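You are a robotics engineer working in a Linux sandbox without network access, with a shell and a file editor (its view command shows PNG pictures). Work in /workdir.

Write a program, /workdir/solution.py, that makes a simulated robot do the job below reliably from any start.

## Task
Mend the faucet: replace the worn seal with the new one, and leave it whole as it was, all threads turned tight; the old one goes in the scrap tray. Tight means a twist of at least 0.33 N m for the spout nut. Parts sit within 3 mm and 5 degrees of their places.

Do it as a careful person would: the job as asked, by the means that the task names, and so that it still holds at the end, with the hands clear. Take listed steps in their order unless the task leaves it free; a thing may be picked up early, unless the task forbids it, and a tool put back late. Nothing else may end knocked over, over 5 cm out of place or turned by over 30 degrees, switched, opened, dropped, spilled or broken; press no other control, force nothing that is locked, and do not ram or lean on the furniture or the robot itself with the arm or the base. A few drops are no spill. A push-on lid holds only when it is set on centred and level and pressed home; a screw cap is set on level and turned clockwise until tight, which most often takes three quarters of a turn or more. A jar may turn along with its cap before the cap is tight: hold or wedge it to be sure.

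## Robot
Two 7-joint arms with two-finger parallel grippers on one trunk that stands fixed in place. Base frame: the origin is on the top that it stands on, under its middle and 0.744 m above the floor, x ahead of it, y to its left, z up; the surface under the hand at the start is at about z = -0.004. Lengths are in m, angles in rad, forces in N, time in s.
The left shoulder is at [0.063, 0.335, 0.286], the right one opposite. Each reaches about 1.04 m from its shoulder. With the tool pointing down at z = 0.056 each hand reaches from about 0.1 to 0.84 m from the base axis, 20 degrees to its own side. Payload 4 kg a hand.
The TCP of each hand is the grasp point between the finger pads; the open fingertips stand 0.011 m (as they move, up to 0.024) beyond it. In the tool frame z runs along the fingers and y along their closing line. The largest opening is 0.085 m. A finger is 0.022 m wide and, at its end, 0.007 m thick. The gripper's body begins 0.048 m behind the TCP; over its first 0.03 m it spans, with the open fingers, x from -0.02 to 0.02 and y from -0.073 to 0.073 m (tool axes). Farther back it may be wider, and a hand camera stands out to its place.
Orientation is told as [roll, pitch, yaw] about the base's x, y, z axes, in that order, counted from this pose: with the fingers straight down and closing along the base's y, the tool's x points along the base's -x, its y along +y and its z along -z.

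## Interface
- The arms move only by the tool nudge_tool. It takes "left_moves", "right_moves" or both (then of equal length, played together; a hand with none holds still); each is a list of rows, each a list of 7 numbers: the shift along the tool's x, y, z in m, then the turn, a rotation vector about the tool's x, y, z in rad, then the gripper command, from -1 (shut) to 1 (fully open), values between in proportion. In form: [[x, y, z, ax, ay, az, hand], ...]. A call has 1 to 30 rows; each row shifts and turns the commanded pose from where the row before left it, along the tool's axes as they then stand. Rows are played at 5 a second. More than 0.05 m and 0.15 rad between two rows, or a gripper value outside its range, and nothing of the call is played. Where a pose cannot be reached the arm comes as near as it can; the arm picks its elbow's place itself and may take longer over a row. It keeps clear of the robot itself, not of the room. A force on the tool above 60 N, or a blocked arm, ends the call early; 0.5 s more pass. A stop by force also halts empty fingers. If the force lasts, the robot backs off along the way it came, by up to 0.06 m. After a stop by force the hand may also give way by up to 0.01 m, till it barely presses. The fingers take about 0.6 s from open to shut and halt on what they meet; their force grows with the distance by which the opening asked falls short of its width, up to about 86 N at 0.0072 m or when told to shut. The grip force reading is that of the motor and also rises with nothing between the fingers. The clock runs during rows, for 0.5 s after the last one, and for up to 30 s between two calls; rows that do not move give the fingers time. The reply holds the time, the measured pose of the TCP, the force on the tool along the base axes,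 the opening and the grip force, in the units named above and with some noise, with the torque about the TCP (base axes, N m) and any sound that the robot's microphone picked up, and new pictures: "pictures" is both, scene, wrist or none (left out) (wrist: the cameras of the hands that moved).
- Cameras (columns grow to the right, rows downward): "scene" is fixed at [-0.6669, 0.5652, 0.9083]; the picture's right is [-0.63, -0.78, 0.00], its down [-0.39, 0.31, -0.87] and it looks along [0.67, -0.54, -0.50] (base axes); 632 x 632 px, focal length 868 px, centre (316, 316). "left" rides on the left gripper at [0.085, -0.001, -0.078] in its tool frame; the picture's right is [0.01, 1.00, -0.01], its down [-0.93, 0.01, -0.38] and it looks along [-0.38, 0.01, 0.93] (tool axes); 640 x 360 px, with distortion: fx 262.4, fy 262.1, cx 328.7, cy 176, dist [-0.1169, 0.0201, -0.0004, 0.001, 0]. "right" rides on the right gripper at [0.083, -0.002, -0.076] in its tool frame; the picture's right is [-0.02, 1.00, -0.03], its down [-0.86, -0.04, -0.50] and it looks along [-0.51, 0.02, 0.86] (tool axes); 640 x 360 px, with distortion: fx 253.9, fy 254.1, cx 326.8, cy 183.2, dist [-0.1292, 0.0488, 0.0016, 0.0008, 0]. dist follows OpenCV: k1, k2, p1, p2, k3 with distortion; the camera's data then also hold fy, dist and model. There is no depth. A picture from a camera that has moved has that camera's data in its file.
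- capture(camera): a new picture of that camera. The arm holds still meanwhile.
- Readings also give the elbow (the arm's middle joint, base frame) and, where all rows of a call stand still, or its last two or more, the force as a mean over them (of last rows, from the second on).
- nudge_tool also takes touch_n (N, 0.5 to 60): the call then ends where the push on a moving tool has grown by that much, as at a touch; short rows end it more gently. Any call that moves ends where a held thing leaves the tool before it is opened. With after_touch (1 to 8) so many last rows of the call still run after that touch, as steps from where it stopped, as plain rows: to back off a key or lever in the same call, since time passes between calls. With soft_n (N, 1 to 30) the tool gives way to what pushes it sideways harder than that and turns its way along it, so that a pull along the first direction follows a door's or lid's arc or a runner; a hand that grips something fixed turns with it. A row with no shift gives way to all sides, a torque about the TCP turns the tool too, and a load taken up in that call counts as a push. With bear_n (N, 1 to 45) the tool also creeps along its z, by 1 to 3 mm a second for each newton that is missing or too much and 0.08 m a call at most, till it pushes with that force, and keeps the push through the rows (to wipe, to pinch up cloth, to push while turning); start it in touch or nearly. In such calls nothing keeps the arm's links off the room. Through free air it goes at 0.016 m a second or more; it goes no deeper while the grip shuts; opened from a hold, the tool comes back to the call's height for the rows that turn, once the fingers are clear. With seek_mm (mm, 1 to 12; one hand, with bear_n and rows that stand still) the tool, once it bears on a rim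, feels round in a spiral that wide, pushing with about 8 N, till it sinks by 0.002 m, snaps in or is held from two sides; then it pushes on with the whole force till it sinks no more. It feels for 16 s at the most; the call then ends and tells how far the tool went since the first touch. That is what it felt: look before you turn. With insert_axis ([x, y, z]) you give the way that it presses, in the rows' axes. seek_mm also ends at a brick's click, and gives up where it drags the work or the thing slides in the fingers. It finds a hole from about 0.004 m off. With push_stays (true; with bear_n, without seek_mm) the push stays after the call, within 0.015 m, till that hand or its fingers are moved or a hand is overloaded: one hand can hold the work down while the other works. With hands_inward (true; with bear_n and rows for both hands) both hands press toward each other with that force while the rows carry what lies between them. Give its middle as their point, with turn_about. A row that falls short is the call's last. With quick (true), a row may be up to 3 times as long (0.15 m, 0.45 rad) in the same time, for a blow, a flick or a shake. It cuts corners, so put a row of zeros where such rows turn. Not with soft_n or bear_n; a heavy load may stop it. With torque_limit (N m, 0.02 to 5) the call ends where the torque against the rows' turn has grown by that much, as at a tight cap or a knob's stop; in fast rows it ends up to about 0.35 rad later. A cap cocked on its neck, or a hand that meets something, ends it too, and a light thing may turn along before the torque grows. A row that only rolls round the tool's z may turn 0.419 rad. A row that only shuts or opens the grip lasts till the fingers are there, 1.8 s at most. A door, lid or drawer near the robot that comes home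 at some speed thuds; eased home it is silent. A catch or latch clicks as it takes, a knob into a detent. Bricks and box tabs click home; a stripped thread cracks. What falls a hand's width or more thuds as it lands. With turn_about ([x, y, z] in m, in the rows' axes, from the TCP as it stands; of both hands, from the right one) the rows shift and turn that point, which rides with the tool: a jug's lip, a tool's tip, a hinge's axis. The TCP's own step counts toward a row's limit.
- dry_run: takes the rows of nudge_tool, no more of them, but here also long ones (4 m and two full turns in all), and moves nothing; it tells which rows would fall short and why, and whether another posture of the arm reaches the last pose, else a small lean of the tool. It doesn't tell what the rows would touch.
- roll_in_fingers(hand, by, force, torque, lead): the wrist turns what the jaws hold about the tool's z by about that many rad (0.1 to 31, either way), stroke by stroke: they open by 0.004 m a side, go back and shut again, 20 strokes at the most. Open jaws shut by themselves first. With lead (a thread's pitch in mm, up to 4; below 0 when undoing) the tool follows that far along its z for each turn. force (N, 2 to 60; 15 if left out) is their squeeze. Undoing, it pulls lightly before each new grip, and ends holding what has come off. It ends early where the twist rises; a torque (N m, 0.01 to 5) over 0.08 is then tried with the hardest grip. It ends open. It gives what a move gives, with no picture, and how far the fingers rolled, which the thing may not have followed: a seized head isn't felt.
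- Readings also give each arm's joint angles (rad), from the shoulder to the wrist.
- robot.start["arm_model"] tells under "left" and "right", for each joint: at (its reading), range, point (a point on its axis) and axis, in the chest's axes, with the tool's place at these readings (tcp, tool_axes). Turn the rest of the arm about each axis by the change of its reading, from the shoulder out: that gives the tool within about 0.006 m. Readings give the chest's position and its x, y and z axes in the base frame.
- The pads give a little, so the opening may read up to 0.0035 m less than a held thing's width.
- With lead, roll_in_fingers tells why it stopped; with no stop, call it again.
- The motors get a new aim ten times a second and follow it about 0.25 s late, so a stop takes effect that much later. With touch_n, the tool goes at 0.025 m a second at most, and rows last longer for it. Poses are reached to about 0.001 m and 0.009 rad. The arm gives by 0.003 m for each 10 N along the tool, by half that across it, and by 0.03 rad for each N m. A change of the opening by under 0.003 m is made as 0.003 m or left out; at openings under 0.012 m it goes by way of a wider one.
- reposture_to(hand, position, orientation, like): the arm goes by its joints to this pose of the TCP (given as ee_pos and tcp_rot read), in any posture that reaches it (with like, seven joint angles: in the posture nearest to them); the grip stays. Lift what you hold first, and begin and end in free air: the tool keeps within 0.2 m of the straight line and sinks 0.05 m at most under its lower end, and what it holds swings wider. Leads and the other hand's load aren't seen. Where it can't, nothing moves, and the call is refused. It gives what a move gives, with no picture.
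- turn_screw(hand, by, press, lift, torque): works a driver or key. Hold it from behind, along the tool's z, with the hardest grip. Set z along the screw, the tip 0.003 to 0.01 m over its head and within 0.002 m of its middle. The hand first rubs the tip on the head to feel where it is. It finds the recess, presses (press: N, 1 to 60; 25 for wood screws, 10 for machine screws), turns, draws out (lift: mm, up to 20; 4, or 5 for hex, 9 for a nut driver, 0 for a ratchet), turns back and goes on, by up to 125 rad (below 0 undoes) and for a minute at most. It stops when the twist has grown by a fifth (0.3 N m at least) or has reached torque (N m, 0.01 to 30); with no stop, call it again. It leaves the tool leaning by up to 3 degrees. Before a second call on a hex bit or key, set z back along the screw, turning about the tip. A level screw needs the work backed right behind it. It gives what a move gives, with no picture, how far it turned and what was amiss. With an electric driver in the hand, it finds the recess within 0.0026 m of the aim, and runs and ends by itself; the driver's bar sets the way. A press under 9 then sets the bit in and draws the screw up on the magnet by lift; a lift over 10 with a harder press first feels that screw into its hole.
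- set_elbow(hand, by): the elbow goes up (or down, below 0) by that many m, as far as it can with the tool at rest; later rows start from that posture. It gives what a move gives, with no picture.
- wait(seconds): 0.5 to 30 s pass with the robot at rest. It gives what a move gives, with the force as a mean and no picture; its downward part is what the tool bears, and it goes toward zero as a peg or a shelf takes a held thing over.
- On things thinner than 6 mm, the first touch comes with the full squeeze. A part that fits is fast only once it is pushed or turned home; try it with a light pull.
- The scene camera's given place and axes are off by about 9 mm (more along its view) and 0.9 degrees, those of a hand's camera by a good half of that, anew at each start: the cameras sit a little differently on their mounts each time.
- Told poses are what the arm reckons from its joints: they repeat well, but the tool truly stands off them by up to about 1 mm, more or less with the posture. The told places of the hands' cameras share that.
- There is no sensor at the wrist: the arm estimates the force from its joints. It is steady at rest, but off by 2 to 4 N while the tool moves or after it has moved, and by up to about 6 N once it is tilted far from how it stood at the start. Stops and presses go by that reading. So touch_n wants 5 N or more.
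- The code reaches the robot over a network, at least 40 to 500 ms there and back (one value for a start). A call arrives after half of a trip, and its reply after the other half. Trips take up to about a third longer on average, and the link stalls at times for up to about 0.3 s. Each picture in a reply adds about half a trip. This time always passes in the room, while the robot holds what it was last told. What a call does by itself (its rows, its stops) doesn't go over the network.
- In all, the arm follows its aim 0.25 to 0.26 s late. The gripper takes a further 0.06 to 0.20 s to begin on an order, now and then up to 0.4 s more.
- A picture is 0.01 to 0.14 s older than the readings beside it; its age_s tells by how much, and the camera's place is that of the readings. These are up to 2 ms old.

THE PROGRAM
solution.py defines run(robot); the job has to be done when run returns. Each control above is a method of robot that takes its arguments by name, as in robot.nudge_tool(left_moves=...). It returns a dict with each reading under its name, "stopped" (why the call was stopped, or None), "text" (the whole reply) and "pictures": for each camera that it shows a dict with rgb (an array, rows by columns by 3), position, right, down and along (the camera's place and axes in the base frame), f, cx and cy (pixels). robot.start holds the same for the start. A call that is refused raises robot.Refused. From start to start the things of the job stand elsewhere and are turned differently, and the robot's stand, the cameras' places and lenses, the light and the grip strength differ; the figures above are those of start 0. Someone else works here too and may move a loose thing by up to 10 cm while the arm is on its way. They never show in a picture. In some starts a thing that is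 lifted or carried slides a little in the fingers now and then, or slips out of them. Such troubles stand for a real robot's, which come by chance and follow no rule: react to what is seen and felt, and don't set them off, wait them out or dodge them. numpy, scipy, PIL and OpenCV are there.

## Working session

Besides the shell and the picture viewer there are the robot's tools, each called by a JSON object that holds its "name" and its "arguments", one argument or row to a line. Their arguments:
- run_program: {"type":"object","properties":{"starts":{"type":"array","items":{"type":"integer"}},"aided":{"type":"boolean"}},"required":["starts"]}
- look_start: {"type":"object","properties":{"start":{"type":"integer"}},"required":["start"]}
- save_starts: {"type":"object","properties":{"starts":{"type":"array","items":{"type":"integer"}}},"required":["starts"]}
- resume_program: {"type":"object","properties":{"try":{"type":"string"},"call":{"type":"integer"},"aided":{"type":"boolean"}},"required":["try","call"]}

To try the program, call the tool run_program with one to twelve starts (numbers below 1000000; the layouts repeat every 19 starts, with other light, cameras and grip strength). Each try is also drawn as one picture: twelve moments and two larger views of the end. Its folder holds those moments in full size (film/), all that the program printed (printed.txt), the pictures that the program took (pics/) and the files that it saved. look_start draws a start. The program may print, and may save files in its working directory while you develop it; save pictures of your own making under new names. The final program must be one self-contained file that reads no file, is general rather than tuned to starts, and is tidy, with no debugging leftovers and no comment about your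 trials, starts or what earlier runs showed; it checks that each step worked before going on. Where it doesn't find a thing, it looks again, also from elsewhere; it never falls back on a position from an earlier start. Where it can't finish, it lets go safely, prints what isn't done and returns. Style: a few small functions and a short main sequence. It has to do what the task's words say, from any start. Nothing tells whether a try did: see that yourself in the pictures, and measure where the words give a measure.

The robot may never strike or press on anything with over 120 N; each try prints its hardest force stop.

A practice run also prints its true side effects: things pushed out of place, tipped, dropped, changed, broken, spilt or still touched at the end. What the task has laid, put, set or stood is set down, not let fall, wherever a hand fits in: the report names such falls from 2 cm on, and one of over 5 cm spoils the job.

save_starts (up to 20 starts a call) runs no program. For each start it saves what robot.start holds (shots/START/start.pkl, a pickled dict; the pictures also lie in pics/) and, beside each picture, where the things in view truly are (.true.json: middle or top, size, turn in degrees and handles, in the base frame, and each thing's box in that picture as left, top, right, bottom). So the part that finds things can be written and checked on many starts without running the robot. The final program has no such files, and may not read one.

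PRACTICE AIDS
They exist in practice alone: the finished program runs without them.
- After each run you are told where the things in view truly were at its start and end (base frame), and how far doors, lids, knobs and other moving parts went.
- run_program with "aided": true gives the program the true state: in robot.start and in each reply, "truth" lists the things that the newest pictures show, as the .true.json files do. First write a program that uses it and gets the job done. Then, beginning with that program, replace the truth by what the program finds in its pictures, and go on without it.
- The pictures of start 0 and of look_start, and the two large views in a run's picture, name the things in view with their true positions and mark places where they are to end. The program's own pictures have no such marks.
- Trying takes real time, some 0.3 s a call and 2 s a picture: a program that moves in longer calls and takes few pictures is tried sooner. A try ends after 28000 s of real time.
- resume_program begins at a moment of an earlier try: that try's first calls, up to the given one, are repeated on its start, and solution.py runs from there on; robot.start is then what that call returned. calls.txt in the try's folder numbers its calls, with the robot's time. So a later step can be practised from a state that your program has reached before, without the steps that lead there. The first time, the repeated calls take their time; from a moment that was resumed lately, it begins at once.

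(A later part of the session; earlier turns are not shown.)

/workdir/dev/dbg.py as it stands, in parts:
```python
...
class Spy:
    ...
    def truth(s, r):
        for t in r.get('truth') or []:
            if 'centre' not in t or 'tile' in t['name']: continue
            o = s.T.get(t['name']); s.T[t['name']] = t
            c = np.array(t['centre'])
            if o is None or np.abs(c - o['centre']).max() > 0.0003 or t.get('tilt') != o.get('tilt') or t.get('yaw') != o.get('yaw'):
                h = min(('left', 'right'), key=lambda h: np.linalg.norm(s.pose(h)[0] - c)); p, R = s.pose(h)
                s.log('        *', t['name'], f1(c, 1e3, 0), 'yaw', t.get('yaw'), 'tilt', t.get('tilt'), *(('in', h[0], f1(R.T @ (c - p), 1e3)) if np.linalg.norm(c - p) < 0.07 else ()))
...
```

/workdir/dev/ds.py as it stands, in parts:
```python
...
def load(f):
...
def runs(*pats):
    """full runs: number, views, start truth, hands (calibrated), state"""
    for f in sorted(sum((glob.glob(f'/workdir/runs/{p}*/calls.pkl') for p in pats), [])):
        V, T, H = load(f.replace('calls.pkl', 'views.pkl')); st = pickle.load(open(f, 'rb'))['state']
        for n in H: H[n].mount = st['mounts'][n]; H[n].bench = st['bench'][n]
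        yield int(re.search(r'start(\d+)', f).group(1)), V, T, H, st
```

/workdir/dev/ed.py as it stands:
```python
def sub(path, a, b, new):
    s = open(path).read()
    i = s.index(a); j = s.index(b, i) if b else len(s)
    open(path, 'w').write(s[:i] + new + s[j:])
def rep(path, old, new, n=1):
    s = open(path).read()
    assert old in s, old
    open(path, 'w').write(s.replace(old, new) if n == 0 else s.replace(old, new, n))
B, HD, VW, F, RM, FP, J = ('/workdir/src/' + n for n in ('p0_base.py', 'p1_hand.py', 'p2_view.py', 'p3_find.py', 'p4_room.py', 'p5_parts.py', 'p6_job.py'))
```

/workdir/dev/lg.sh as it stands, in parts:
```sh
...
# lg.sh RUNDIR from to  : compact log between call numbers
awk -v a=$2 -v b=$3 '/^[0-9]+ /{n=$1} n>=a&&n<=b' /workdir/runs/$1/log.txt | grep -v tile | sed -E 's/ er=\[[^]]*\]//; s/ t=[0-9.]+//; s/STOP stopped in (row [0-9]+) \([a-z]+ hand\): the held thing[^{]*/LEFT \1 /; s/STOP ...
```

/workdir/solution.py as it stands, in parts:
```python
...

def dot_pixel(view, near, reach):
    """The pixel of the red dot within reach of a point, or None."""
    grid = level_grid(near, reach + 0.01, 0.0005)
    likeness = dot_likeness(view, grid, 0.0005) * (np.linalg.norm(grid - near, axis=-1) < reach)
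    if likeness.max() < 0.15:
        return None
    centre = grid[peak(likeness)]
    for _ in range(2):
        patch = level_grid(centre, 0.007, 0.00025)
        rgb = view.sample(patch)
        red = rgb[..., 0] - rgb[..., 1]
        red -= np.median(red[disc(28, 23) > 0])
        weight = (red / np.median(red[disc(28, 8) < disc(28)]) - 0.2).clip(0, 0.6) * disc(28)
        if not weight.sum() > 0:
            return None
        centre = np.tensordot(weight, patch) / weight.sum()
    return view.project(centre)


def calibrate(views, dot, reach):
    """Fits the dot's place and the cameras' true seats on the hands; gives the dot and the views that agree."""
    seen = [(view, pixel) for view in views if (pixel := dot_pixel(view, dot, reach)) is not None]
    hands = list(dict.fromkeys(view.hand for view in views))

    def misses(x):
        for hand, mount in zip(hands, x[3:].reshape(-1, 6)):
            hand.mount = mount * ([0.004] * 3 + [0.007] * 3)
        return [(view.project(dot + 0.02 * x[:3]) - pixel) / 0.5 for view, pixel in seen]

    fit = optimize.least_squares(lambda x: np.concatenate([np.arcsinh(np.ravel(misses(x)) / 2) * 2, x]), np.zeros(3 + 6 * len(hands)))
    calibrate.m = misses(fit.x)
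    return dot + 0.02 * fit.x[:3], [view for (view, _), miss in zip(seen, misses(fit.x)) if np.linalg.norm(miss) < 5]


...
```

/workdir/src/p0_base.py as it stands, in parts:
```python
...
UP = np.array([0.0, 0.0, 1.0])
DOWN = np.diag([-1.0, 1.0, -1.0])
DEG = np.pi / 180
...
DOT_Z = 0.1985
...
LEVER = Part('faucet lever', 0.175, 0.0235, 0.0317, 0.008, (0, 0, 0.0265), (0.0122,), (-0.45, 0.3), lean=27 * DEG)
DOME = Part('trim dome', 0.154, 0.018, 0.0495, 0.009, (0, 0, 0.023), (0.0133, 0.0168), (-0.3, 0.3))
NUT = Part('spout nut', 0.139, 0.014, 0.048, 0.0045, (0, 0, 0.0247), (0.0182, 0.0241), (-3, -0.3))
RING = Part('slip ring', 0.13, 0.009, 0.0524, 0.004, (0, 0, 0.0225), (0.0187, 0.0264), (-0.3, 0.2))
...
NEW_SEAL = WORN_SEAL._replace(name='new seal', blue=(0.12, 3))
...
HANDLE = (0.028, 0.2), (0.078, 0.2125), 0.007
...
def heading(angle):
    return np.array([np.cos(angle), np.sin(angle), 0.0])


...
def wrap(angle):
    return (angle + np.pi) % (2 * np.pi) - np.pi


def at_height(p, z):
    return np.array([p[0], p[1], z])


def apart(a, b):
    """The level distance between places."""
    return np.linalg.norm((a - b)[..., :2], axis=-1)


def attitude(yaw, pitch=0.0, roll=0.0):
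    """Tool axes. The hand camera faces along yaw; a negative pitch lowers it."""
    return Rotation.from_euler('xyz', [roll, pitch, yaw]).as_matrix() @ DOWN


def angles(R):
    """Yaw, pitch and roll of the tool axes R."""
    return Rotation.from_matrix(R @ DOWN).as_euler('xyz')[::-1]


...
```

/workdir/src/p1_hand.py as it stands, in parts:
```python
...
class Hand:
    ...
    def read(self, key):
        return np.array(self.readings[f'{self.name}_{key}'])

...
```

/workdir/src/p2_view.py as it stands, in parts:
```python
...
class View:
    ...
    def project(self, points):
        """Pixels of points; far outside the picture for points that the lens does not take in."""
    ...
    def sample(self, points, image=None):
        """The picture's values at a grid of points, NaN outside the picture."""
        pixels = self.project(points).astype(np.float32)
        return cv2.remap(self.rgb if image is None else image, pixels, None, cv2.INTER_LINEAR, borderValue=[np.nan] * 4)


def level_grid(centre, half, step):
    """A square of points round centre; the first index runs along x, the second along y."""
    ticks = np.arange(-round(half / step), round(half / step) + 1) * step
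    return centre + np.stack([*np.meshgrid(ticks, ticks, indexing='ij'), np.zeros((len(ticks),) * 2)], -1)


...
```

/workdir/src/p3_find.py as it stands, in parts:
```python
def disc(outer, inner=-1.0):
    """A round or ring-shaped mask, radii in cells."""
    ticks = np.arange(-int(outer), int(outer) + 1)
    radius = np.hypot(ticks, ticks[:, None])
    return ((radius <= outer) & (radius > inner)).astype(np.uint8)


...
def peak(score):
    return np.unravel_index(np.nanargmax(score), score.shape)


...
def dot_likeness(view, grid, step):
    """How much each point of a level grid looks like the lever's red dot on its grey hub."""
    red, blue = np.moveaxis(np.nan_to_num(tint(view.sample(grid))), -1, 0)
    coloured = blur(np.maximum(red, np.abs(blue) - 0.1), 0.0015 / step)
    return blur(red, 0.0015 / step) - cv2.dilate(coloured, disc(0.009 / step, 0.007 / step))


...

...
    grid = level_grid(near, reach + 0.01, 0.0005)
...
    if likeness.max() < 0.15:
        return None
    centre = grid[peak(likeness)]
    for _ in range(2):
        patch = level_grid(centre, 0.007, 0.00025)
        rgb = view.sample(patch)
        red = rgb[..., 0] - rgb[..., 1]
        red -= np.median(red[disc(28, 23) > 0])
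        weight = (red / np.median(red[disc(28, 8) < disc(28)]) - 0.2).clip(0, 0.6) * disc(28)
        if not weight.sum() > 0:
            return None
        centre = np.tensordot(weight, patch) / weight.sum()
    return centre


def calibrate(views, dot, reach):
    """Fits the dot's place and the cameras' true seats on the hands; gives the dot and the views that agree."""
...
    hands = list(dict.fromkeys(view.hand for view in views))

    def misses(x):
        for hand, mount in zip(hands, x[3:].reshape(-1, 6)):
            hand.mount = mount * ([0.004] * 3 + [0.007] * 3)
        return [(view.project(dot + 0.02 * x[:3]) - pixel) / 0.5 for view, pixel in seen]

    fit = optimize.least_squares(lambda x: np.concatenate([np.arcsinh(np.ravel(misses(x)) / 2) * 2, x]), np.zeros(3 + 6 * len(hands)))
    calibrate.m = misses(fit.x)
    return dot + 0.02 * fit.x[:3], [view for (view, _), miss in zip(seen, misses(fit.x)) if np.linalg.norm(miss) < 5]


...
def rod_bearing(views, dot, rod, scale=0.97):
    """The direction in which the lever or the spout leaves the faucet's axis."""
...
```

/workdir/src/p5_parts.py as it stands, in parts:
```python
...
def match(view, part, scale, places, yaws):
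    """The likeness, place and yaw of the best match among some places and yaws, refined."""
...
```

```bash
cd /workdir && python3 - <<'E'
exec(open('/workdir/dev/ed.py').read())
sub(F,'def dot_pixel','def calibrate','''def red_dot(view, near, reach):
    """Where a picture shows the red dot, level with a point and within reach of it, or None."""
    grid = level_grid(near, reach + 0.01, 0.0005)
    likeness = dot_likeness(view, grid, 0.0005) * (apart(grid, near) < reach)
    if likeness.max() < 0.15:
        return None
    centre = grid[peak(likeness)]
    for _ in range(2):
        patch = level_grid(centre, 0.007, 0.00025)
        rgb = view.sample(patch)
        red = rgb[..., 0] - rgb[..., 1]
        red -= np.median(red[disc(28, 23) > 0])
        weight = (red / np.median(red[disc(28, 8) < disc(28)]) - 0.2).clip(0, 0.6) * disc(28)
        if not weight.sum() > 0:
            return None
        centre = np.tensordot(weight, patch) / weight.sum()
    return centre


''')
rep(F,"seen = [(view, pixel) for view in views if (pixel := dot_pixel(view, dot, reach)) is not None]","seen = [(view, view.project(place)) for view in views if (place := red_dot(view, dot, reach)) is not None]")
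E
cat > dev/t9.py <<'E'
exec(open('/workdir/dev/ds.py').read())
PARTS = dict(dome=DOME, nut=NUT, ring=RING, seal=NEW_SEAL, lever=LEVER)
for n, V, T, H, st in runs('024', '025'):
    if not st['scale']: continue
    s = st['scale']; out = []
    C = pickle.load(open(glob.glob(f'/workdir/runs/02[45]_start{n}/calls.pkl')[0], 'rb'))['calls']
    for v in V:
        k = v.tag.split(':')[-1]; p, R = v.pose
        if v.tag.startswith('pick_up/locate') and k != 'lever':
            part = PARTS[k]; g = at_height(p + R @ part.hold, st['foot'][2])
            sc, q, _ = match(v, part, s, level_grid(g, 0.012, 0.002).reshape(-1, 3), [0])
            x = -heading(angles(R)[0]); t = np.array(v.truth[part.name]['centre'])
            lay = [c for c in C if c['tag'] == 'lay_aside/let_go/jaws:' + k]
            e = ''
            if lay:
                c = lay[-1]; pp = np.array(c['reply'][c['hand'] + '_ee_pos']); e = f'/{(pp - t) @ x * 1e3:.1f}'
            out.append(f'{k} {sc:.2f} x{(q - t) @ x * 1e3:.1f}{e}')
        if k == 'lever' and v.tag.startswith(('pick_up/locate', 'lay_aside')):
            t = v.truth[LEVER.name]; yaw = (t['yaw'] + 90) * DEG
            g = at_height(p + R @ LEVER.hold, st['foot'][2] + s * 0.0072); M = attitude(angles(R)[0], LEVER.lean) @ DOWN
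            d = red_dot(v, g + s * 0.0235 * M[:, 2], 0.015)
            if d is None: out.append('nodot'); continue
            c_, s_ = np.cos(LEVER.lean), np.sin(LEVER.lean)
            rod = [(r * c_ + (z - DOT_Z) * s_, DOT_Z - r * s_ + (z - DOT_Z) * c_) for r, z in HANDLE[:2]] + [HANDLE[2]]
            y = rod_bearing([v], d, rod, s); sc = rod_bearing.score; far = np.abs(wrap(np.arange(1440) / 4 * DEG - yaw)) > 0.2
            q = d - s * 0.0235 * M[:, 2]
            out.append(f"L x{(q - g) @ heading(yaw) * 1e3:.1f} c{(np.array(t['centre']) - q) @ heading(yaw) * 1e3 / s:.1f} {wrap(y - yaw) / DEG:.1f}d {sc[~far].max():.1f}/{sc[far].max():.1f}")
        if k == 'lever' and v.tag.startswith('press_on'):
            t = v.truth[LEVER.name]; yaw = (t['yaw'] + 90) * DEG
            g = p + R @ LEVER.hold + s * 0.0235 * UP if 'lower' in v.tag else st['foot'] + s * DOT_Z * UP
            d = red_dot(v, g, 0.008)
            y = rod_bearing([v], g if d is None else d, HANDLE, s); sc = rod_bearing.score; far = np.abs(wrap(np.arange(1440) / 4 * DEG - yaw)) > 0.2
            out.append(f"H{'?' if d is None else ''} {wrap(y - yaw) / DEG:.1f}d {sc[~far].max():.1f}/{sc[far].max():.1f}")
    print(n, ' | '.join(out))
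print(rod)
E
python3 dev/t9.py; for r in 117 118 128; do grep "worn seal" runs/025_start$r/log.txt | tail -1; done; python3 - <<'E'
import json,glob
for t in json.load(open(glob.glob('/workdir/shots/0/pics/*scene*.true.json')[0])):
    print({k:v for k,v in t.items() if k!='box'} if isinstance(t,dict) else t)
E
```

```text
102 L x-0.0 c38.2 -0.8d 6.6/4.5 | seal 0.59 x1.1 | ring 0.68 x1.0 | nut 0.56 x-0.2
105 L x0.4 c39.4 0.0d 6.1/4.0 | seal 0.64 x-0.4 | ring 0.82 x-0.2 | nut 0.53 x0.3
95 L x-1.4 c39.8 0.2d 7.3/2.8 | seal 0.65 x0.4 | ring 0.90 x0.4 | nut 0.55 x1.0 | dome 0.62 x-0.5 | L x-1.5 c40.1 0.2d 7.2/2.8 | H -90.5d 0.0/7.1 | H -0.5d 9.4/5.6
96 L x-2.0 c39.1 0.0d 10.5/3.3 | seal 0.60 x-0.5
115 
116 L x-3.4 c39.1 0.5d 7.5/4.8
117 L x-1.3 c38.8 0.0d 12.7/2.8
118 nodot
119 nodot | seal 0.58 x0.4 | ring 0.83 x-0.9/-1.2 | nut 0.61 x1.0/-0.2 | dome 0.70 x-0.7/-0.2 | nodot | H -90.8d 5.1/5.9 | H 0.3d 6.5/5.4
120 L x-0.7 c38.7 1.0d 7.4/4.1 | seal 0.52 x1.9 | ring 0.79 x0.6/0.1 | nut 0.59 x2.0/2.6 | dome 0.62 x-0.8/-1.4 | L x-0.2 c38.2 1.0d 7.3/3.2 | H 72.8d 5.1/5.5 | H -1.0d 6.3/5.9
121 L x-0.5 c38.9 0.5d 8.6/3.3 | seal 0.52 x0.4 | ring 0.76 x0.4/-0.1 | nut 0.50 x-0.4/-0.3 | dome 0.63 x-0.2/0.4 | L x-0.3 c39.0 0.8d 8.9/3.1 | H -0.5d 7.6/5.2 | H -0.5d 6.6/4.5
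128 L x-0.2 c39.3 -0.3d 11.2/4.0
129 
130 L x-0.4 c39.0 0.2d 10.1/4.4 | seal 0.65 x0.8 | ring 0.85 x0.2/0.2 | nut 0.60 x1.0/0.6 | dome 0.68 x-0.1/0.2 | L x0.2 c38.9 0.2d 9.7/2.8 | H -88.0d 2.8/5.8 | H -0.5d 7.1/4.5
132 
[(np.float64(0.025629168426883623), np.float64(0.18712477579357525)), (np.float64(0.07585437588304633), np.float64(0.1755628323589525)), 0.007]
state {'foot': array([ 0.344,  0.163, -0.008]), 'scale': np.float64(0.9703632923514909), 'yaws': {'faucet lever': np.float64(6.056292504420323), 'spout': np.float64(1.0733774899765127), 'trim dome': np.float64(-2.0943951023931957), 'spout nut': np.float64(1.780290265055799), 'slip ring': np.float64(0.0), 'worn seal': np.float64(0.17453292519943292)}, 'mounts': {'right': array([ 0.   ,  0.002,  0.002,  0.004,  0.005, -0.008]), 'left': array([ 0.006,  0.002, -0.002, -0.001,  0.011, -0.001])}, 'bench': {'right': array([117.584, 103.997,  76.535], dtype=float32), 'left': array([97.356, 86.477, 68.696], dtype=float32)}, 'work': 'right'}
state {'foot': array([ 0.266, -0.163, -0.008]), 'scale': np.float64(0.9295908661611237), 'yaws': {'faucet lever': np.float64(6.1086523819801535), 'spout': np.float64(1.1431906600562858), 'trim dome': np.float64(0.0), 'spout nut': np.float64(1.4152681415361017), 'slip ring': np.float64(1.2217304763960308), 'worn seal': np.float64(-1.5707963267948966)}, 'mounts': {'right': array([ 0.004,  0.001,  0.001, -0.005,  0.003,  0.003]), 'left': array([-0.003, -0.   ,  0.   ,  0.   , -0.004,  0.001])}, 'bench': {'right': array([124.604, 106.816,  91.411], dtype=float32), 'left': array([158.017, 127.933, 109.817], dtype=float32)}, 'work': 'right'}
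state {'foot': array([ 0.285,  0.14 , -0.004]), 'scale': np.float64(1.0078207491981184), 'yaws': {'faucet lever': np.float64(6.182828875189912), 'spout': np.float64(1.2173671532660448), 'trim dome': np.float64(-1.5707963267948966), 'spout nut': np.float64(1.8571227778485806), 'slip ring': np.float64(-2.792526803190927), 'worn seal': np.float64(-0.17453292519943298)}, 'mounts': {'right': array([-0.003,  0.001,  0.002,  0.005,  0.002, -0.004]), 'left': array([ 0.002, -0.   , -0.012,  0.001, -0.005,  0.001])}, 'bench': {'right': array([132.138, 105.548,  94.27 ], dtype=float32), 'left': array([119.994,  98.355,  83.868], dtype=float32)}, 'work': 'right'}
time_s
things
```

```bash
cd /workdir && for r in 117 118 128; do grep "\* worn seal" runs/025_start$r/log.txt | tail -1; done; python3 - <<'E'
import json,glob
for t in json.load(open(glob.glob('/workdir/shots/0/pics/*scene*.true.json')[0]))['things']:
    print({k:v for k,v in t.items() if 'box' not in k})
exec(open('/workdir/dev/ds.py').read())
for f in sorted(glob.glob('runs/02[45]*/calls.pkl')):
    D=pickle.load(open(f,'rb')); s=D['state']['scale']
    tot={'screw_on':0,'tighten':0,'unscrew':0}; first=None; T=[]
    for c in D['calls']:
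        t=c['tag']; h=c['hand']
        if 'turn_nut' in t:
            tot[t.split('/')[0]]+=sum(r[5] for r in c['kw'][h+'_moves'])/2/np.pi
            if t.startswith('tighten'): T.append(round(c['reply'][h+'_ft_torque'][2],2))
    if tot['tighten']: print(f.split('start')[1][:3], round(s,3), {k:round(v,2) for k,v in tot.items()}, round((tot['screw_on']+tot['tighten'])/s,2), T[-14:], min(T),max(T[:-8]))
E
```

```text
        * worn seal [344 163 60] yaw -93.0 tilt 0 in r [20.6 0.3 34.7]
        * worn seal [266 -161 131] yaw -95.0 tilt 23 in r [27.6 0.3 42.5]
        * worn seal [285 140 67] yaw -94.0 tilt 0 in r [9.4 -0.1 20.7]
{'name': 'new seal', 'centre': [0.112, -0.19, 0.001], 'size': [0.054, 0.054, 0.01], 'yaw': 76.0, 'tilt': 0, 'foot_top_z': [-0.004, 0.005]}
{'name': 'spout', 'centre': [0.378, 0.083, 0.109], 'size': [0.197, 0.05, 0.078], 'yaw': 85.0, 'tilt': 0, 'foot_top_z': [0.07, 0.148]}
{'name': 'slip ring', 'centre': [0.371, 0.01, 0.13], 'size': [0.053, 0.053, 0.009], 'yaw': -80.0, 'tilt': 0, 'foot_top_z': [0.126, 0.135]}
{'name': 'spout nut', 'centre': [0.371, 0.01, 0.142], 'size': [0.049, 0.049, 0.014], 'yaw': -80.0, 'tilt': 0, 'foot_top_z': [0.135, 0.149]}
{'name': 'trim dome', 'centre': [0.371, 0.01, 0.159], 'size': [0.05, 0.05, 0.018], 'yaw': -80.0, 'tilt': 0, 'foot_top_z': [0.15, 0.168]}
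{'name': 'faucet lever', 'centre': [0.404, 0.016, 0.191], 'size': [0.032, 0.099, 0.041], 'yaw': -80.0, 'tilt': 0, 'foot_top_z': [0.171, 0.212]}
{'name': 'worn seal', 'centre': [0.371, 0.01, 0.065], 'size': [0.054, 0.054, 0.01], 'yaw': -80.0, 'tilt': 0, 'foot_top_z': [0.06, 0.07]}
{'name': 'scrap tray', 'top': [0.465, -0.177, -0.001], 'size': [0.1, 0.083], 'yaw': -86.0}
{'name': 'leaflet', 'centre': [0.67, -0.024, 0.135], 'size': [0.442, 0.203, 0.279], 'yaw': -77.0, 'tilt': 0, 'foot_top_z': [-0.004, 0.275]}
119 0.953 {'screw_on': 2.3, 'tighten': 2.9, 'unscrew': -3.83} 5.46 [0.12, 0.03, -0.02, -0.07, -0.08, -0.1, -0.13, -0.09, -0.02, -0.15, 0.26, 0.42, 0.52, 0.76] -0.17 0.12
120 1.0 {'screw_on': 3.07, 'tighten': 2.62, 'unscrew': -4.6} 5.69 [0.05, -0.05, 0.05, 0.19, 0.1, 0.04, -0.01, -0.1, -0.16, -0.19, -0.08, 0.36, 0.46, 0.76] -0.19 0.2
121 0.987 {'screw_on': 3.83, 'tighten': 2.38, 'unscrew': -5.37} 6.3 [0.15, 0.2, 0.17, 0.03, 0.15, 0.1, 0.13, 0.09, 0.12, 0.11, 0.54, 0.25, 0.27, 0.78] -0.02 0.2
130 0.991 {'screw_on': 6.13, 'tighten': 1.35, 'unscrew': -7.67} 7.55 [0.12, 0.31, 0.2, -0.11, 0.43, 0.28, 0.22, 0.12, 0.42, 0.65, 0.65, 0.31, -0.03, 0.72] -0.34 0.43
```

```bash
cd /workdir && for r in 130 121; do grep -E "^[0-9]+ .*tighten/(turn_nut|new_grip/grip)|\* spout nut" runs/025_start$r/log.txt | tail -34 | sed -E 's/ t=[0-9.]+//; s/tighten\///; s/ p=\[[^]]*\]//; s/^ +\* spout nut/ */' | awk '/^ \*/{printf "%s",$0;next}{printf "\n%s",$0}' | cut -c1-190; echo; done; grep -E "unscrew/turn_nut|\* spout nut" runs/025_start130/log.txt | head -26 | sed -E 's/ t=[0-9.]+//; s/^ +\* spout nut/ */' | awk '/^ \*/{printf "%s",$0;next}{printf "\n%s",$0}' | cut -c1-200
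```

```text
320 turn_nut l a=[83 -0 0] e=[0.3 -0.2 -0.5] er=[4 -2 6] F=[1 -0 1] Tz=-0.14 g=47.2/43.1 ff=28.8    * [519 -59 144] yaw 101.0 tilt 0 in l [0.6 0.5 18.8]
321 turn_nut l a=[68 0 0] e=[0.4 -0.1 -0.5] er=[-0 -1 6] F=[-0 0 0] Tz=0.01 g=47.2/43.1 ff=28.6    * [519 -59 144] yaw 87.0 tilt 0 in l [0.8 0.4 18.7]
322 turn_nut l a=[54 0 0] e=[0.5 -0.1 -0.5] er=[-1 0 1] F=[2 -0 -1] Tz=-0.17 g=47.2/43.1 ff=29.0    * [519 -59 144] yaw 72.0 tilt 0 in l [0.9 0.3 18.6]
323 turn_nut l a=[39 0 0] e=[0.5 -0.2 -0.4] er=[2 -2 2] F=[2 -2 0] Tz=-0.31 g=47.2/43.1 ff=28.6    * [519 -59 144] yaw 58.0 tilt 0 in l [0.9 0.1 18.6]
324 turn_nut l a=[25 0 -0] e=[0.6 -0.2 -0.4] er=[-1 -1 6] F=[4 -2 -3] Tz=-0.04 g=46.8/43.1 ff=29.1    * [519 -59 144] yaw 43.0 tilt 0 in l [1.0 -0.0 18.5]
325 turn_nut l a=[11 -0 -0] e=[0.5 -0.3 -0.4] er=[0 -5 5] F=[3 -2 -1] Tz=-0.08 g=46.8/43.1 ff=28.0    * [519 -59 144] yaw 29.0 tilt 0 in l [0.9 -0.2 18.4]
328 new_grip/grip/jaws:nut l a=[97 0 0] e=[0.0 0.1 -0.3] er=[1 2 3] F=[2 -1 -2] Tz=-0.19 g=47.6/43.1 ff=35.6   
329 turn_nut l a=[82 -0 0] e=[0.1 0.1 -0.3] er=[6 -1 3] F=[1 -1 1] Tz=-0.06 g=47.6/43.1 ff=35.8    * [519 -59 144] yaw 15.0 tilt 0 in l [1.1 0.5 19.0]
330 turn_nut l a=[68 -0 0] e=[0.2 0.1 -0.3] er=[3 -1 2] F=[-0 -1 1] Tz=-0.02 g=47.6/43.1 ff=35.5    * [519 -59 144] yaw 0.0 tilt 0 in l [1.2 0.4 18.9]
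331 turn_nut l a=[54 0 0] e=[0.3 0.1 -0.3] er=[1 0 9] F=[0 1 0] Tz=0.12 g=47.6/43.1 ff=35.7    * [519 -59 144] yaw -14.0 tilt 0 in l [1.2 0.2 18.8]
332 turn_nut l a=[40 -0 0] e=[1.2 0.8 -0.1] er=[5 -3 13] F=[3 1 -0] Tz=0.31 g=48.0/43.1 ff=39.6    * [519 -59 144] yaw -19.0 tilt 0 in l [2.5 -0.1 18.9]
333 turn_nut l a=[35 0 -0] e=[0.2 0.1 -0.1] er=[-1 -5 8] F=[4 -1 -0] Tz=0.20 g=47.6/43.1 ff=37.5   
334 turn_nut l a=[30 0 0] e=[-0.3 -0.3 0.0] er=[2 -2 -1] F=[5 -1 0] Tz=-0.11 g=47.2/43.1 ff=33.6   
335 turn_nut l a=[17 0 -0] e=[0.1 0.0 0.1] er=[-2 -0 18] F=[2 -1 0] Tz=0.43 g=47.6/43.1 ff=37.5   
336 turn_nut l a=[12 0 -0] e=[-0.2 -0.1 -0.1] er=[-3 -1 15] F=[1 -1 3] Tz=0.28 g=48.0/43.1 ff=39.2   
337 turn_nut l a=[7 0 -0] e=[-0.3 -0.3 -0.2] er=[-0 5 7] F=[2 -1 -1] Tz=0.22 g=48.0/43.1 ff=38.6   
338 turn_nut l a=[2 0 -0] e=[0.1 -0.2 -0.2] er=[-1 5 7] F=[-1 -2 1] Tz=0.12 g=47.6/43.1 ff=35.4   
341 new_grip/grip/jaws:nut l a=[97 0 0] e=[0.3 0.3 -0.7] er=[1 -0 1] F=[0 0 -0] Tz=0.02 g=48.0/43.1 ff=42.5   
342 turn_nut l a=[84 0 0] e=[0.6 0.9 -0.6] er=[2 -0 26] F=[2 4 -1] Tz=0.42 g=46.8/43.1 ff=35.6   
343 turn_nut l a=[79 -0 -0] e=[0.3 0.0 -0.7] er=[5 -7 27] F=[4 1 0] Tz=0.65 g=47.6/43.1 ff=40.0   
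344 turn_nut l a=[74 0 -0] e=[0.2 -0.1 -0.8] er=[1 -6 25] F=[5 0 -0] Tz=0.65 g=48.0/43.1 ff=42.6   
345 turn_nut l a=[69 0 -0] e=[0.3 0.0 -0.8] er=[0 -6 18] F=[2 0 1] Tz=0.31 g=48.0/43.1 ff=43.9   
346 turn_nut l a=[64 0 -0] e=[-0.0 -0.7 -0.8] er=[-2 -4 7] F=[1 2 -0] Tz=-0.03 g=47.6/43.1 ff=41.7   
347 turn_nut l a=[51 -0 -0] e=[0.5 -0.1 -0.5] er=[2 -5 29] F=[4 -2 -0] Tz=0.72 g=47.2/43.1 ff=39.4   


355 turn_nut r a=[162 0 0] e=[0.2 -0.2 -0.2] er=[-1 3 -3] F=[2 2 0] Tz=0.17 g=47.7/42.9 ff=25.8    * [351 -1 143] yaw -110.0 tilt 0 in r [-0.4 -0.3 17.7]
356 turn_nut r a=[147 -0 0] e=[0.2 -0.2 -0.2] er=[-0 4 -6] F=[-0 0 2] Tz=0.07 g=47.7/42.9 ff=25.1    * [351 -1 143] yaw -124.0 tilt 0 in r [-0.4 -0.2 17.6]
357 turn_nut r a=[133 -0 -0] e=[0.3 -0.2 -0.2] er=[2 3 -6] F=[3 1 1] Tz=0.05 g=47.7/42.9 ff=25.2    * [351 -1 143] yaw -138.0 tilt 0 in r [-0.5 0.1 17.5]
358 turn_nut r a=[119 0 -0] e=[0.3 -0.1 -0.4] er=[-2 0 -7] F=[1 2 2] Tz=0.15 g=47.7/42.9 ff=25.6    * [351 -1 143] yaw -153.0 tilt 0 in r [-0.5 0.2 17.2]
359 turn_nut r a=[105 -0 -0] e=[0.3 -0.1 -0.3] er=[1 3 -3] F=[1 1 4] Tz=0.20 g=47.7/42.9 ff=25.5    * [351 -1 142] yaw -167.0 tilt 0 in r [-0.4 0.3 18.2]
360 turn_nut r a=[100 -0 0] e=[0.3 -0.1 -0.4] er=[1 3 -2] F=[1 1 2] Tz=0.17 g=47.7/42.9 ff=26.1    * [351 -1 142] yaw -172.0 tilt 0 in r [-0.3 0.3 18.1]
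363 new_grip/grip/jaws:nut r a=[176 0 0] e=[-0.3 -0.2 -0.2] er=[-1 1 -2] F=[1 1 1] Tz=0.19 g=46.8/42.9 ff=17.6    * [351 -1 142] yaw -171.0 tilt 0 in r [-0.1 -0.3 18.8]
364 turn_nut r a=[162 0 0] e=[-0.2 -0.2 -0.2] er=[-1 3 -1] F=[2 0 1] Tz=0.03 g=46.8/42.9 ff=17.5    * [351 -1 142] yaw 175.0 tilt 0 in r [-0.2 -0.3 18.7]
365 turn_nut r a=[147 0 -0] e=[-0.2 -0.1 -0.2] er=[-1 1 -3] F=[-0 0 -0] Tz=0.15 g=46.5/42.9 ff=17.7    * [351 -1 142] yaw 160.0 tilt 0 in r [-0.2 -0.1 18.6]
366 turn_nut r a=[133 -0 -0] e=[-0.2 0.0 0.1] er=[2 3 -1] F=[1 1 1] Tz=0.10 g=46.5/42.9 ff=17.3    * [351 -1 142] yaw 146.0 tilt 0 in r [-0.1 0.0 18.8]
367 turn_nut r a=[119 0 -0] e=[-0.2 0.1 0.2] er=[-2 0 -7] F=[0 1 0] Tz=0.13 g=46.5/42.9 ff=17.2    * [351 -1 142] yaw 132.0 tilt 0 in r [-0.1 0.1 18.8]
368 turn_nut r a=[104 -0 0] e=[-0.0 0.1 0.2] er=[3 4 -5] F=[1 1 1] Tz=0.09 g=46.5/42.9 ff=16.6    * [351 -1 142] yaw 118.0 tilt 0 in r [0.0 0.3 18.7]
371 new_grip/grip/jaws:nut r a=[176 0 0] e=[-0.9 -0.0 -0.2] er=[-2 -3 -2] F=[1 0 -0] Tz=0.05 g=47.7/42.9 ff=27.9   
372 turn_nut r a=[162 0 0] e=[-0.8 0.2 -0.2] er=[-2 -1 -3] F=[3 1 1] Tz=0.12 g=47.7/42.9 ff=27.5    * [351 -1 142] yaw 104.0 tilt 0 in r [0.4 -0.3 18.7]
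373 turn_nut r a=[147 0 -0] e=[-0.6 0.3 -0.2] er=[1 2 -5] F=[1 2 2] Tz=0.11 g=47.7/42.9 ff=28.0    * [351 -1 142] yaw 89.0 tilt 0 in r [0.3 -0.1 18.6]
374 turn_nut r a=[134 -0 -0] e=[-0.6 0.6 -0.2] er=[2 3 10] F=[1 2 1] Tz=0.54 g=47.7/42.9 ff=27.9    * [351 -1 142] yaw 78.0 tilt 0 in r [0.5 0.0 18.5]
375 turn_nut r a=[129 -0 -0] e=[0.3 -0.4 -0.2] er=[3 1 3] F=[2 -1 0] Tz=0.25 g=47.1/42.9 ff=24.5   
376 turn_nut r a=[124 -0 -0] e=[-0.5 0.9 0.0] er=[2 3 4] F=[1 3 3] Tz=0.27 g=46.5/42.9 ff=20.9   
377 turn_nut r a=[120 -0 -0] e=[-0.2 0.1 0.2] er=[2 2 16] F=[2 0 1] Tz=0.78 g=46.8/42.9 ff=22.8   

 * [519 -59 144] yaw 176.0 tilt 0
71 unscrew/turn_nut l p=[519.2 -58.3 163.7] a=[-82 -0 0] e=[-0.1 0.1 0.3] er=[-3 -0 1] F=[-0 1 1] Tz=-0.18 g=47.6/43.1 ff=34.6    * [519 -59 145] yaw 90.0 tilt 0 in l [-0.6 -0.3 18.7]
77 unscrew/turn_nut l p=[519.3 -58.8 164.5] a=[-82 -0 0] e=[0.1 -0.6 -0.1] er=[-4 -2 5] F=[3 -1 -0] Tz=-0.29 g=48.0/43.1 ff=42.9    * [519 -59 146] yaw 7.0 tilt 0 in l [-0.1 -0.4 18.5] * [519 -59 146]
83 unscrew/turn_nut l p=[519.3 -57.7 166.4] a=[-82 -0 0] e=[0.2 0.8 0.7] er=[-3 0 3] F=[0 -1 2] Tz=-0.20 g=48.0/43.1 ff=35.6    * [519 -59 147] yaw -77.0 tilt 0 in l [-1.2 -0.5 19.4]
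89 unscrew/turn_nut l p=[519.4 -58.7 167.1] a=[-82 0 -0] e=[0.1 -0.3 0.2] er=[-0 3 2] F=[2 2 -0] Tz=-0.21 g=46.8/43.1 ff=34.1    * [519 -59 148] yaw -159.0 tilt 0 in l [-0.2 -0.4 19.1] * [519 -59 148]
95 unscrew/turn_nut l p=[519.3 -58.4 168.1] a=[-82 -0 -0] e=[-0.4 -0.4 0.1] er=[-7 2 -1] F=[-1 -1 -1] Tz=-0.12 g=46.4/43.1 ff=32.1    * [519 -59 150] yaw 113.0 tilt 0 in l [-0.4 -0.3 18.1]
101 unscrew/turn_nut l p=[519.5 -59.3 169.3] a=[-82 -0 0] e=[0.1 -1.1 0.2] er=[-1 0 -0] F=[2 -0 -2] Tz=-0.20 g=47.6/43.1 ff=35.0    * [519 -59 151] yaw 29.0 tilt 0 in l [0.4 -0.5 18.3]
107 unscrew/turn_nut l p=[519.4 -58.4 170.1] a=[-82 0 0] e=[-0.2 -0.2 -0.2] er=[3 1 5] F=[4 2 -1] Tz=-0.26 g=48.0/43.1 ff=42.4    * [519 -59 152] yaw -55.0 tilt 0 in l [-0.6 -0.5 18.1]
113 unscrew/turn_nut l p=[519.4 -58.6 171.6] a=[-82 -0 0] e=[-0.0 -0.1 0.1] er=[-2 -1 5] F=[3 1 -0] Tz=-0.06 g=48.0/43.1 ff=43.2    * [519 -59 153] yaw -139.0 tilt 0 in l [-0.3 -0.5 18.6]
119 unscrew/turn_nut l p=[519.2 -58.3 172.8] a=[-82 -0 0] e=[-0.2 -0.0 0.2] er=[-1 -2 9] F=[2 3 -2] Tz=-0.37 g=47.2/43.1 ff=35.3    * [519 -59 154] yaw 138.0 tilt 0 in l [-0.6 -0.4 18.8]
125 unscrew/turn_nut l p=[518.8 -58.4 173.8] a=[-82 0 0] e=[-0.6 -0.1 0.0] er=[2 -2 1] F=[2 2 -0] Tz=-0.18 g=46.8/43.1 ff=27.5    * [519 -59 155] yaw 54.0 tilt 0 in l [-0.6 0.1 18.8] * [519 -59 160] y
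```

```bash
cd /workdir && ls runs/025_start130 runs/010_start0; cat runs/025_start130/printed.txt | head -20; for r in 119 120; do grep -E "^[0-9]+ .*tighten/(turn_nut|new_grip/grip)|\* spout nut" runs/025_start$r/log.txt | tail -12 | sed -E 's/ t=[0-9.]+//; s/tighten\///; s/ p=\[[^]]*\]//; s/^ +\* spout nut/ */' | awk '/^ \*/{printf "%s",$0;next}{printf "\n%s",$0}' | cut -c1-190; echo; done;  grep -E "^[0-9]+ .*tighten|\* spout nut" runs/024_start95/log.txt | tail -18 | sed -E 's/ t=[0-9.]+//; s/tighten\///; s/ p=\[[^]]*\]//; s/^ +\* spout nut/ */' | awk '/^ \*/{printf "%s",$0;next}{printf "\n%s",$0}' | cut -c1-190
```

```text
runs/010_start0:
calls.txt
film
film.png
printed.txt
solution.py

runs/025_start130:
calls.pkl
calls.txt
film
film.png
log.txt
pics
printed.txt
solution.py
views.pkl
t=791.1 lever 1/1d dome 0 nut 0 ring 1 spout 2/2d seal 1

358 turn_nut r a=[130 -0 0] e=[-0.2 0.6 1.0] er=[2 3 5] F=[1 -0 7] Tz=-0.15 g=45.9/41.3 ff=58.2    * [319 106 130] yaw -52.0 tilt 0 in r [1.0 -0.2 19.7]
359 turn_nut r a=[116 -0 0] e=[-0.2 0.6 1.0] er=[4 3 15] F=[0 -1 7] Tz=0.26 g=45.9/41.3 ff=57.4    * [319 106 130] yaw -66.0 tilt 0 in r [1.0 -0.5 19.6]
360 turn_nut r a=[112 -0 -0] e=[-0.4 0.5 0.7] er=[5 1 18] F=[2 1 2] Tz=0.42 g=45.9/41.3 ff=57.9    * [319 106 130] yaw -70.0 tilt 0 in r [0.9 -0.7 19.3]
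361 turn_nut r a=[107 -0 -0] e=[-0.4 0.6 0.5] er=[3 -0 25] F=[0 -0 4] Tz=0.52 g=45.9/41.3 ff=58.3    * [319 106 130] yaw -74.0 tilt 0 in r [0.9 -0.7 19.1]
364 new_grip/grip/jaws:nut r a=[-158 0 -0] e=[0.1 0.0 0.2] er=[3 2 6] F=[0 -1 -1] Tz=0.30 g=45.9/41.3 ff=51.8   
365 turn_nut r a=[-162 0 -0] e=[0.1 0.0 0.2] er=[1 1 26] F=[2 -1 1] Tz=0.76 g=45.9/41.3 ff=52.0    * [319 106 130] yaw -77.0 tilt 0 in r [0.3 0.4 19.7] * [319 106 130] yaw -78.0 tilt 0 in r 


355 turn_nut r a=[154 -0 -0] e=[0.3 0.5 0.4] er=[2 4 1] F=[0 1 5] Tz=-0.16 g=48.5/43.5 ff=43.4    * [294 -115 138] yaw -28.0 tilt 0 in r [0.9 0.2 19.3]
356 turn_nut r a=[140 -0 -0] e=[0.3 0.6 0.4] er=[5 1 1] F=[-1 3 -2] Tz=-0.19 g=48.5/43.5 ff=42.6    * [294 -115 138] yaw -43.0 tilt 0 in r [1.0 0.1 19.2]
357 turn_nut r a=[126 -0 -0] e=[0.3 0.6 0.4] er=[8 0 3] F=[3 3 0] Tz=-0.08 g=48.5/43.5 ff=43.3    * [294 -115 138] yaw -57.0 tilt 0 in r [1.0 -0.1 19.1]
358 turn_nut r a=[112 -0 -0] e=[0.4 0.7 0.3] er=[7 0 9] F=[-0 3 5] Tz=0.36 g=48.5/43.5 ff=43.1    * [294 -115 138] yaw -71.0 tilt 0 in r [1.0 -0.2 18.9]
359 turn_nut r a=[108 -0 -0] e=[0.4 0.8 0.2] er=[4 -3 15] F=[0 5 4] Tz=0.46 g=48.5/43.5 ff=43.3    * [294 -115 138] yaw -75.0 tilt 0 in r [1.0 -0.2 18.8]
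360 turn_nut r a=[103 -0 -0] e=[0.2 0.9 0.2] er=[7 -3 24] F=[-0 4 -2] Tz=0.76 g=48.5/43.5 ff=43.9    * [294 -115 138] yaw -79.0 tilt 0 in r [1.2 -0.4 18.8]

 * [371 10 142] yaw 134.0 tilt 0 in r [-1.6 -0.2 13.9]
322 twist r a=[166 0 -0] e=[0.1 -0.6 -1.7] er=[-4 6 0] F=[-1 -6 2] Tz=-0.03 g=48.3/43.6 ff=33.1    * [371 10 142] yaw 130.0 tilt 0 in r [-1.6 -0.2 13.9]
323 twist r a=[152 0 0] e=[0.1 -1.0 -1.9] er=[-6 6 4] F=[2 -3 3] Tz=0.11 g=48.3/43.6 ff=32.6    * [371 10 142] yaw 115.0 tilt 0 in r [-1.8 -0.2 13.7]
324 twist r a=[138 0 0] e=[0.2 -1.5 -1.8] er=[-7 5 6] F=[-4 -8 3] Tz=0.19 g=48.3/43.6 ff=32.4    * [371 10 142] yaw 101.0 tilt 0 in r [-2.2 -0.0 13.7]
325 twist r a=[123 0 -0] e=[0.0 -1.8 -1.9] er=[-8 3 5] F=[3 -3 0] Tz=0.17 g=48.3/43.6 ff=33.2    * [371 10 142] yaw 87.0 tilt 0 in r [-2.3 0.2 13.6]
326 twist r a=[109 0 0] e=[-0.3 -2.1 -2.0] er=[-8 6 4] F=[-1 -7 -0] Tz=-0.01 g=48.3/43.6 ff=33.0    * [371 10 142] yaw 72.0 tilt 0 in r [-2.4 0.4 13.4]
327 twist r a=[97 0 -0] e=[-0.9 -0.4 -2.0] er=[-11 4 44] F=[-1 -5 1] Tz=1.19 g=48.6/43.6 ff=35.0    * [371 10 142] yaw 65.0 tilt 0 in r [-0.5 0.5 13.3]
328 let_go/jaws:nut r a=[94 0 -0] e=[0.3 0.3 -1.9] er=[-5 2 2] F=[-2 -0 0] Tz=0.08 g=59.8/60.1 ff=0.0   
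329 let_go/line:nut r a=[94 -0 -0] e=[-0.2 -0.2 -1.8] er=[-3 2 2] F=[-1 -0 1] Tz=0.09 g=59.8/60.1 ff=0.0   
330 let_go/jaws:spout l a=[-95 -30 -14] e=[2.0 -1.0 2.6] er=[5 -8 21] F=[1 1 -4] Tz=0.03 g=31.1/31.0 ff=0.1   
331 let_go/line:spout l a=[-96 -30 -15] e=[-0.1 0.5 0.4] er=[-1 -2 3] F=[-0 2 -3] Tz=0.17 g=31.1/31.0 ff=0.1   
332 travel l a=[-90 10 -0] e=[-0.7 -0.1 -0.4] er=[-4 -0 4] F=[-2 -0 -1] Tz=-0.03 g=31.1/31.0 ff=0.2 q=[0.0 0.0 0.3 1.4 0.2 1.7 -1.2]  
```

```bash
cd /workdir && cat > dev/tight.py <<'E'
# tight.py N RUN... : last N tightening steps: torque / helper's share / nut, ring, spout yaw
exec(open('/workdir/dev/ds.py').read())
for f in sorted(sum((glob.glob(f'/workdir/runs/{p}*/calls.pkl') for p in sys.argv[2:]), [])):
    D=pickle.load(open(f,'rb')); st=D['state']; out=[]
    for c in D['calls']:
        t=c['tag']; h=c['hand']; r=c['reply']; o='left' if h=='right' else 'right'
        if t.startswith('tighten') and ('turn_nut' in t or 'twist' in t):
            T={x['name']:x for x in r.get('truth') or []}
            arm=np.array(r[o+'_ee_pos'])-st['foot']; M=np.cross(arm,r[o+'_force'])[2]+r[o+'_ft_torque'][2]
            out.append(f"{r[h+'_ft_torque'][2]:.2f}/{M:.2f} "+','.join(f"{T[k]['yaw']:.0f}" if k in T else '' for k in ('spout nut','slip ring','spout')))
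    if out: print(f.split('start')[1].split('/')[0], ' | '.join(out[-int(sys.argv[1]):]))
E
python3 dev/tight.py 20 024 025; python3 - <<'E'
import pickle
D=pickle.load(open('/workdir/runs/025_start119/calls.pkl','rb'))
c=[c for c in D['calls'] if c['n']==365][0]
print(c['reply']['text']); print([t for t in c['reply']['truth'] if 'nut' in t['name'] or 'ring' in t['name'] or 'seal' in t['name'] or t['name']=='spout']); print([D['T0'][k]['foot_top_z'] for k in ('spout nut','slip ring','spout','worn seal')])
E
```

```text
102 0.07/-0.27 -47,117,60 | 0.13/-0.21 -62,108,60 | 0.02/-0.21 -76,99,60 | 0.00/-0.21 -91,90,60 | 0.16/-0.20 -105,79,60 | -0.05/-0.21 -120,71,60 | 0.05/-0.17 -120,71,60 | 0.02/-0.28 -133,58,60 | -0.03/-0.25 -148,50,60 | 0.11/-0.24 -162,49,60 | 0.05/-0.23 -176,45,60 | 0.22/-0.27 170,41,60 | -0.01/-0.23 165,41,60 | 0.17/-0.21 165,41,60 | 0.07/-0.25 165,27,60 | -0.05/-0.23 165,13,60 | 0.04/-0.23 164,-2,60 | 0.04/-0.25 163,-16,60 | 0.10/-0.24 161,-30,60 | -0.03/-0.21 161,-30,60
105 0.04/0.04 -67,152,-25 | -0.12/0.00 -67,152,-25 | 0.24/0.07 -67,152,-25 | -0.09/0.03 -67,152,-25 | 0.05/0.06 -67,152,-25 | -0.02/0.01 -67,152,-25 | 0.28/-0.00 -68,152,-25 | 0.23/-0.00 -68,152,-25 | 0.19/-0.10 -68,152,-25 | 0.18/-0.05 -68,152,-25 | -0.09/0.15 -68,152,-25 | -0.02/0.02 -68,152,-25 | 0.36/0.09 -68,152,-25 | 0.19/-0.06 -68,152,-25 | 0.18/0.09 -68,152,-25 | 0.14/0.05 -68,152,-25 | 0.14/0.10 -68,152,-25 | 0.12/0.13 -68,152,-25 | 0.62/0.02 -68,152,-25 | 0.90/-0.01 -68,152,-25
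95 0.09/-0.12 -68,-78,84 | 0.04/-0.09 -83,-78,84 | 0.00/-0.06 -97,-78,84 | 0.16/-0.06 -97,-78,84 | -0.01/0.25 -112,-78,84 | 0.04/0.19 -126,-78,84 | 0.09/0.03 -140,-78,84 | 0.13/-0.05 -154,-78,84 | 0.13/-0.09 -168,-78,84 | -0.01/-0.04 177,-78,84 | 0.01/0.03 163,-78,84 | -0.04/0.12 163,-78,84 | 0.12/0.09 149,-78,84 | 0.20/-0.00 134,-78,84 | -0.03/0.18 130,-78,84 | 0.11/-0.00 115,-78,84 | 0.19/0.16 101,-78,84 | 0.17/-0.14 87,-78,84 | -0.01/0.23 72,-78,84 | 1.19/0.08 65,-78,84
119 0.02/0.05 163,-82,85 | -0.06/0.05 149,-82,85 | -0.03/0.06 134,-83,85 | -0.07/0.06 120,-83,85 | -0.09/0.06 106,-83,85 | -0.13/0.04 92,-83,85 | 0.12/0.06 77,-84,85 | 0.03/0.05 62,-84,85 | -0.02/0.04 49,-84,85 | -0.07/0.03 34,-84,85 | -0.08/0.05 20,-84,85 | -0.10/0.04 5,-85,85 | -0.13/0.03 -9,-85,85 | -0.09/0.05 -23,-85,85 | -0.02/0.05 -38,-86,85 | -0.15/0.06 -52,-86,85 | 0.26/0.07 -66,-86,85 | 0.42/0.05 -70,-86,85 | 0.52/0.05 -74,-86,85 | 0.76/-0.01 -77,-86,85
120 0.01/0.03 163,-99,66 | 0.07/0.05 149,-100,66 | 0.03/0.02 135,-100,66 | 0.20/0.04 121,-100,66 | 0.14/0.04 116,-100,66 | -0.04/0.02 101,-100,66 | 0.05/0.03 87,-100,66 | -0.05/0.03 72,-100,66 | 0.05/0.05 58,-100,66 | 0.19/0.04 43,-100,66 | 0.10/0.01 29,-100,66 | 0.04/0.01 15,-100,66 | -0.01/0.01 0,-101,66 | -0.10/0.01 -14,-101,66 | -0.16/-0.01 -28,-101,66 | -0.19/0.01 -43,-101,66 | -0.08/0.03 -57,-101,66 | 0.36/-0.02 -71,-101,66 | 0.46/-0.01 -75,-101,66 | 0.76/-0.04 -79,-101,66
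121 0.12/0.01 -67,-110,60 | 0.06/0.03 -81,-110,60 | 0.14/0.02 -95,-110,60 | 0.17/0.03 -110,-111,60 | 0.07/0.04 -124,-111,60 | 0.05/0.03 -138,-111,60 | 0.15/0.02 -153,-112,60 | 0.20/0.05 -167,-112,60 | 0.17/0.04 -172,-112,60 | 0.03/0.04 175,-113,60 | 0.15/0.05 160,-113,60 | 0.10/0.05 146,-113,60 | 0.13/0.05 132,-114,60 | 0.09/0.04 118,-114,60 | 0.12/0.04 104,-114,60 | 0.11/0.05 89,-115,60 | 0.54/0.00 78,-115,60 | 0.25/0.01 78,-115,60 | 0.27/-0.01 78,-115,60 | 0.78/-0.00 78,-115,60
130 -0.17/0.23 72,175,-17 | -0.31/0.23 58,175,-17 | -0.04/0.19 43,175,-17 | -0.08/0.24 29,175,-17 | -0.06/0.28 15,175,-17 | -0.02/0.27 0,175,-17 | 0.12/0.21 -14,175,-17 | 0.31/0.27 -19,175,-17 | 0.20/0.29 -19,175,-17 | -0.11/0.39 -19,175,-17 | 0.43/0.41 -19,175,-17 | 0.28/0.44 -19,175,-17 | 0.22/0.43 -19,175,-17 | 0.12/0.43 -19,175,-17 | 0.42/0.39 -19,175,-17 | 0.65/0.37 -19,175,-17 | 0.65/0.40 -19,175,-17 | 0.31/0.39 -19,175,-17 | -0.03/0.38 -19,175,-17 | 0.72/0.43 -19,175,-17
t: 675.6
left_ee_pos: [0.3276, 0.2239, 0.1309]
left_tcp_rot: [-0.002, -0.349, -1.646]
left_force: [0.4, -0.5, -0.9]
left_ft_torque: [-0.03, -0.09, 0.04]
left_finger_gap: 0.0192
left_finger_force: 0.1
left_joint angles: [0.073, 0.272, 0.091, 2.328, -0.62, 0.674, -0.965]
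left_elbow: [0.1732, 0.3269, 0.6911]
right_ee_pos: [0.3186, 0.1062, 0.1497]
right_tcp_rot: [-0.002, 0.0, -2.826]
right_force: [1.6, -1.3, 1.0]
right_ft_torque: [0.11, 0.03, 0.76]
right_finger_gap: 0.0459
right_finger_force: 52.0
right_joint angles: [0.693, 0.693, -0.576, 1.515, 0.41, 1.054, -1.051]
right_elbow: [0.2689, -0.165, 0.6121]
right joints allow a turn about the tool's z of: [3.142, -4.712]
chest position: [0.0001, -0.0001, 0.2856]
chest axes: [[1.0, 0.0, 0.0], [0.0, 1.0, 0.0], [0.0, 0.0, 1.0]]
[{'name': 'new seal', 'centre': [0.319, 0.106, 0.057], 'size': [0.051, 0.051, 0.009], 'yaw': 54.0, 'tilt': 0, 'foot_top_z': [0.053, 0.062]}, {'name': 'spout', 'centre': [0.324, 0.175, 0.099], 'size': [0.187, 0.047, 0.074], 'yaw': 85.0, 'tilt': 0, 'foot_top_z': [0.062, 0.136]}, {'name': 'slip ring', 'centre': [0.318, 0.105, 0.119], 'size': [0.05, 0.05, 0.008], 'yaw': -86.0, 'tilt': 0, 'foot_top_z': [0.115, 0.123]}, {'name': 'spout nut', 'centre': [0.319, 0.106, 0.13], 'size': [0.046, 0.046, 0.013], 'yaw': -77.0, 'tilt': 0, 'foot_top_z': [0.123, 0.137]}, {'name': 'worn seal', 'centre': [0.356, -0.032, 0.0], 'size': [0.051, 0.051, 0.009], 'yaw': 61.0, 'tilt': 0, 'foot_top_z': [-0.005, 0.005]}]
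[[0.125, 0.139], [0.115, 0.125], [0.058, 0.138], [0.053, 0.062]]
```

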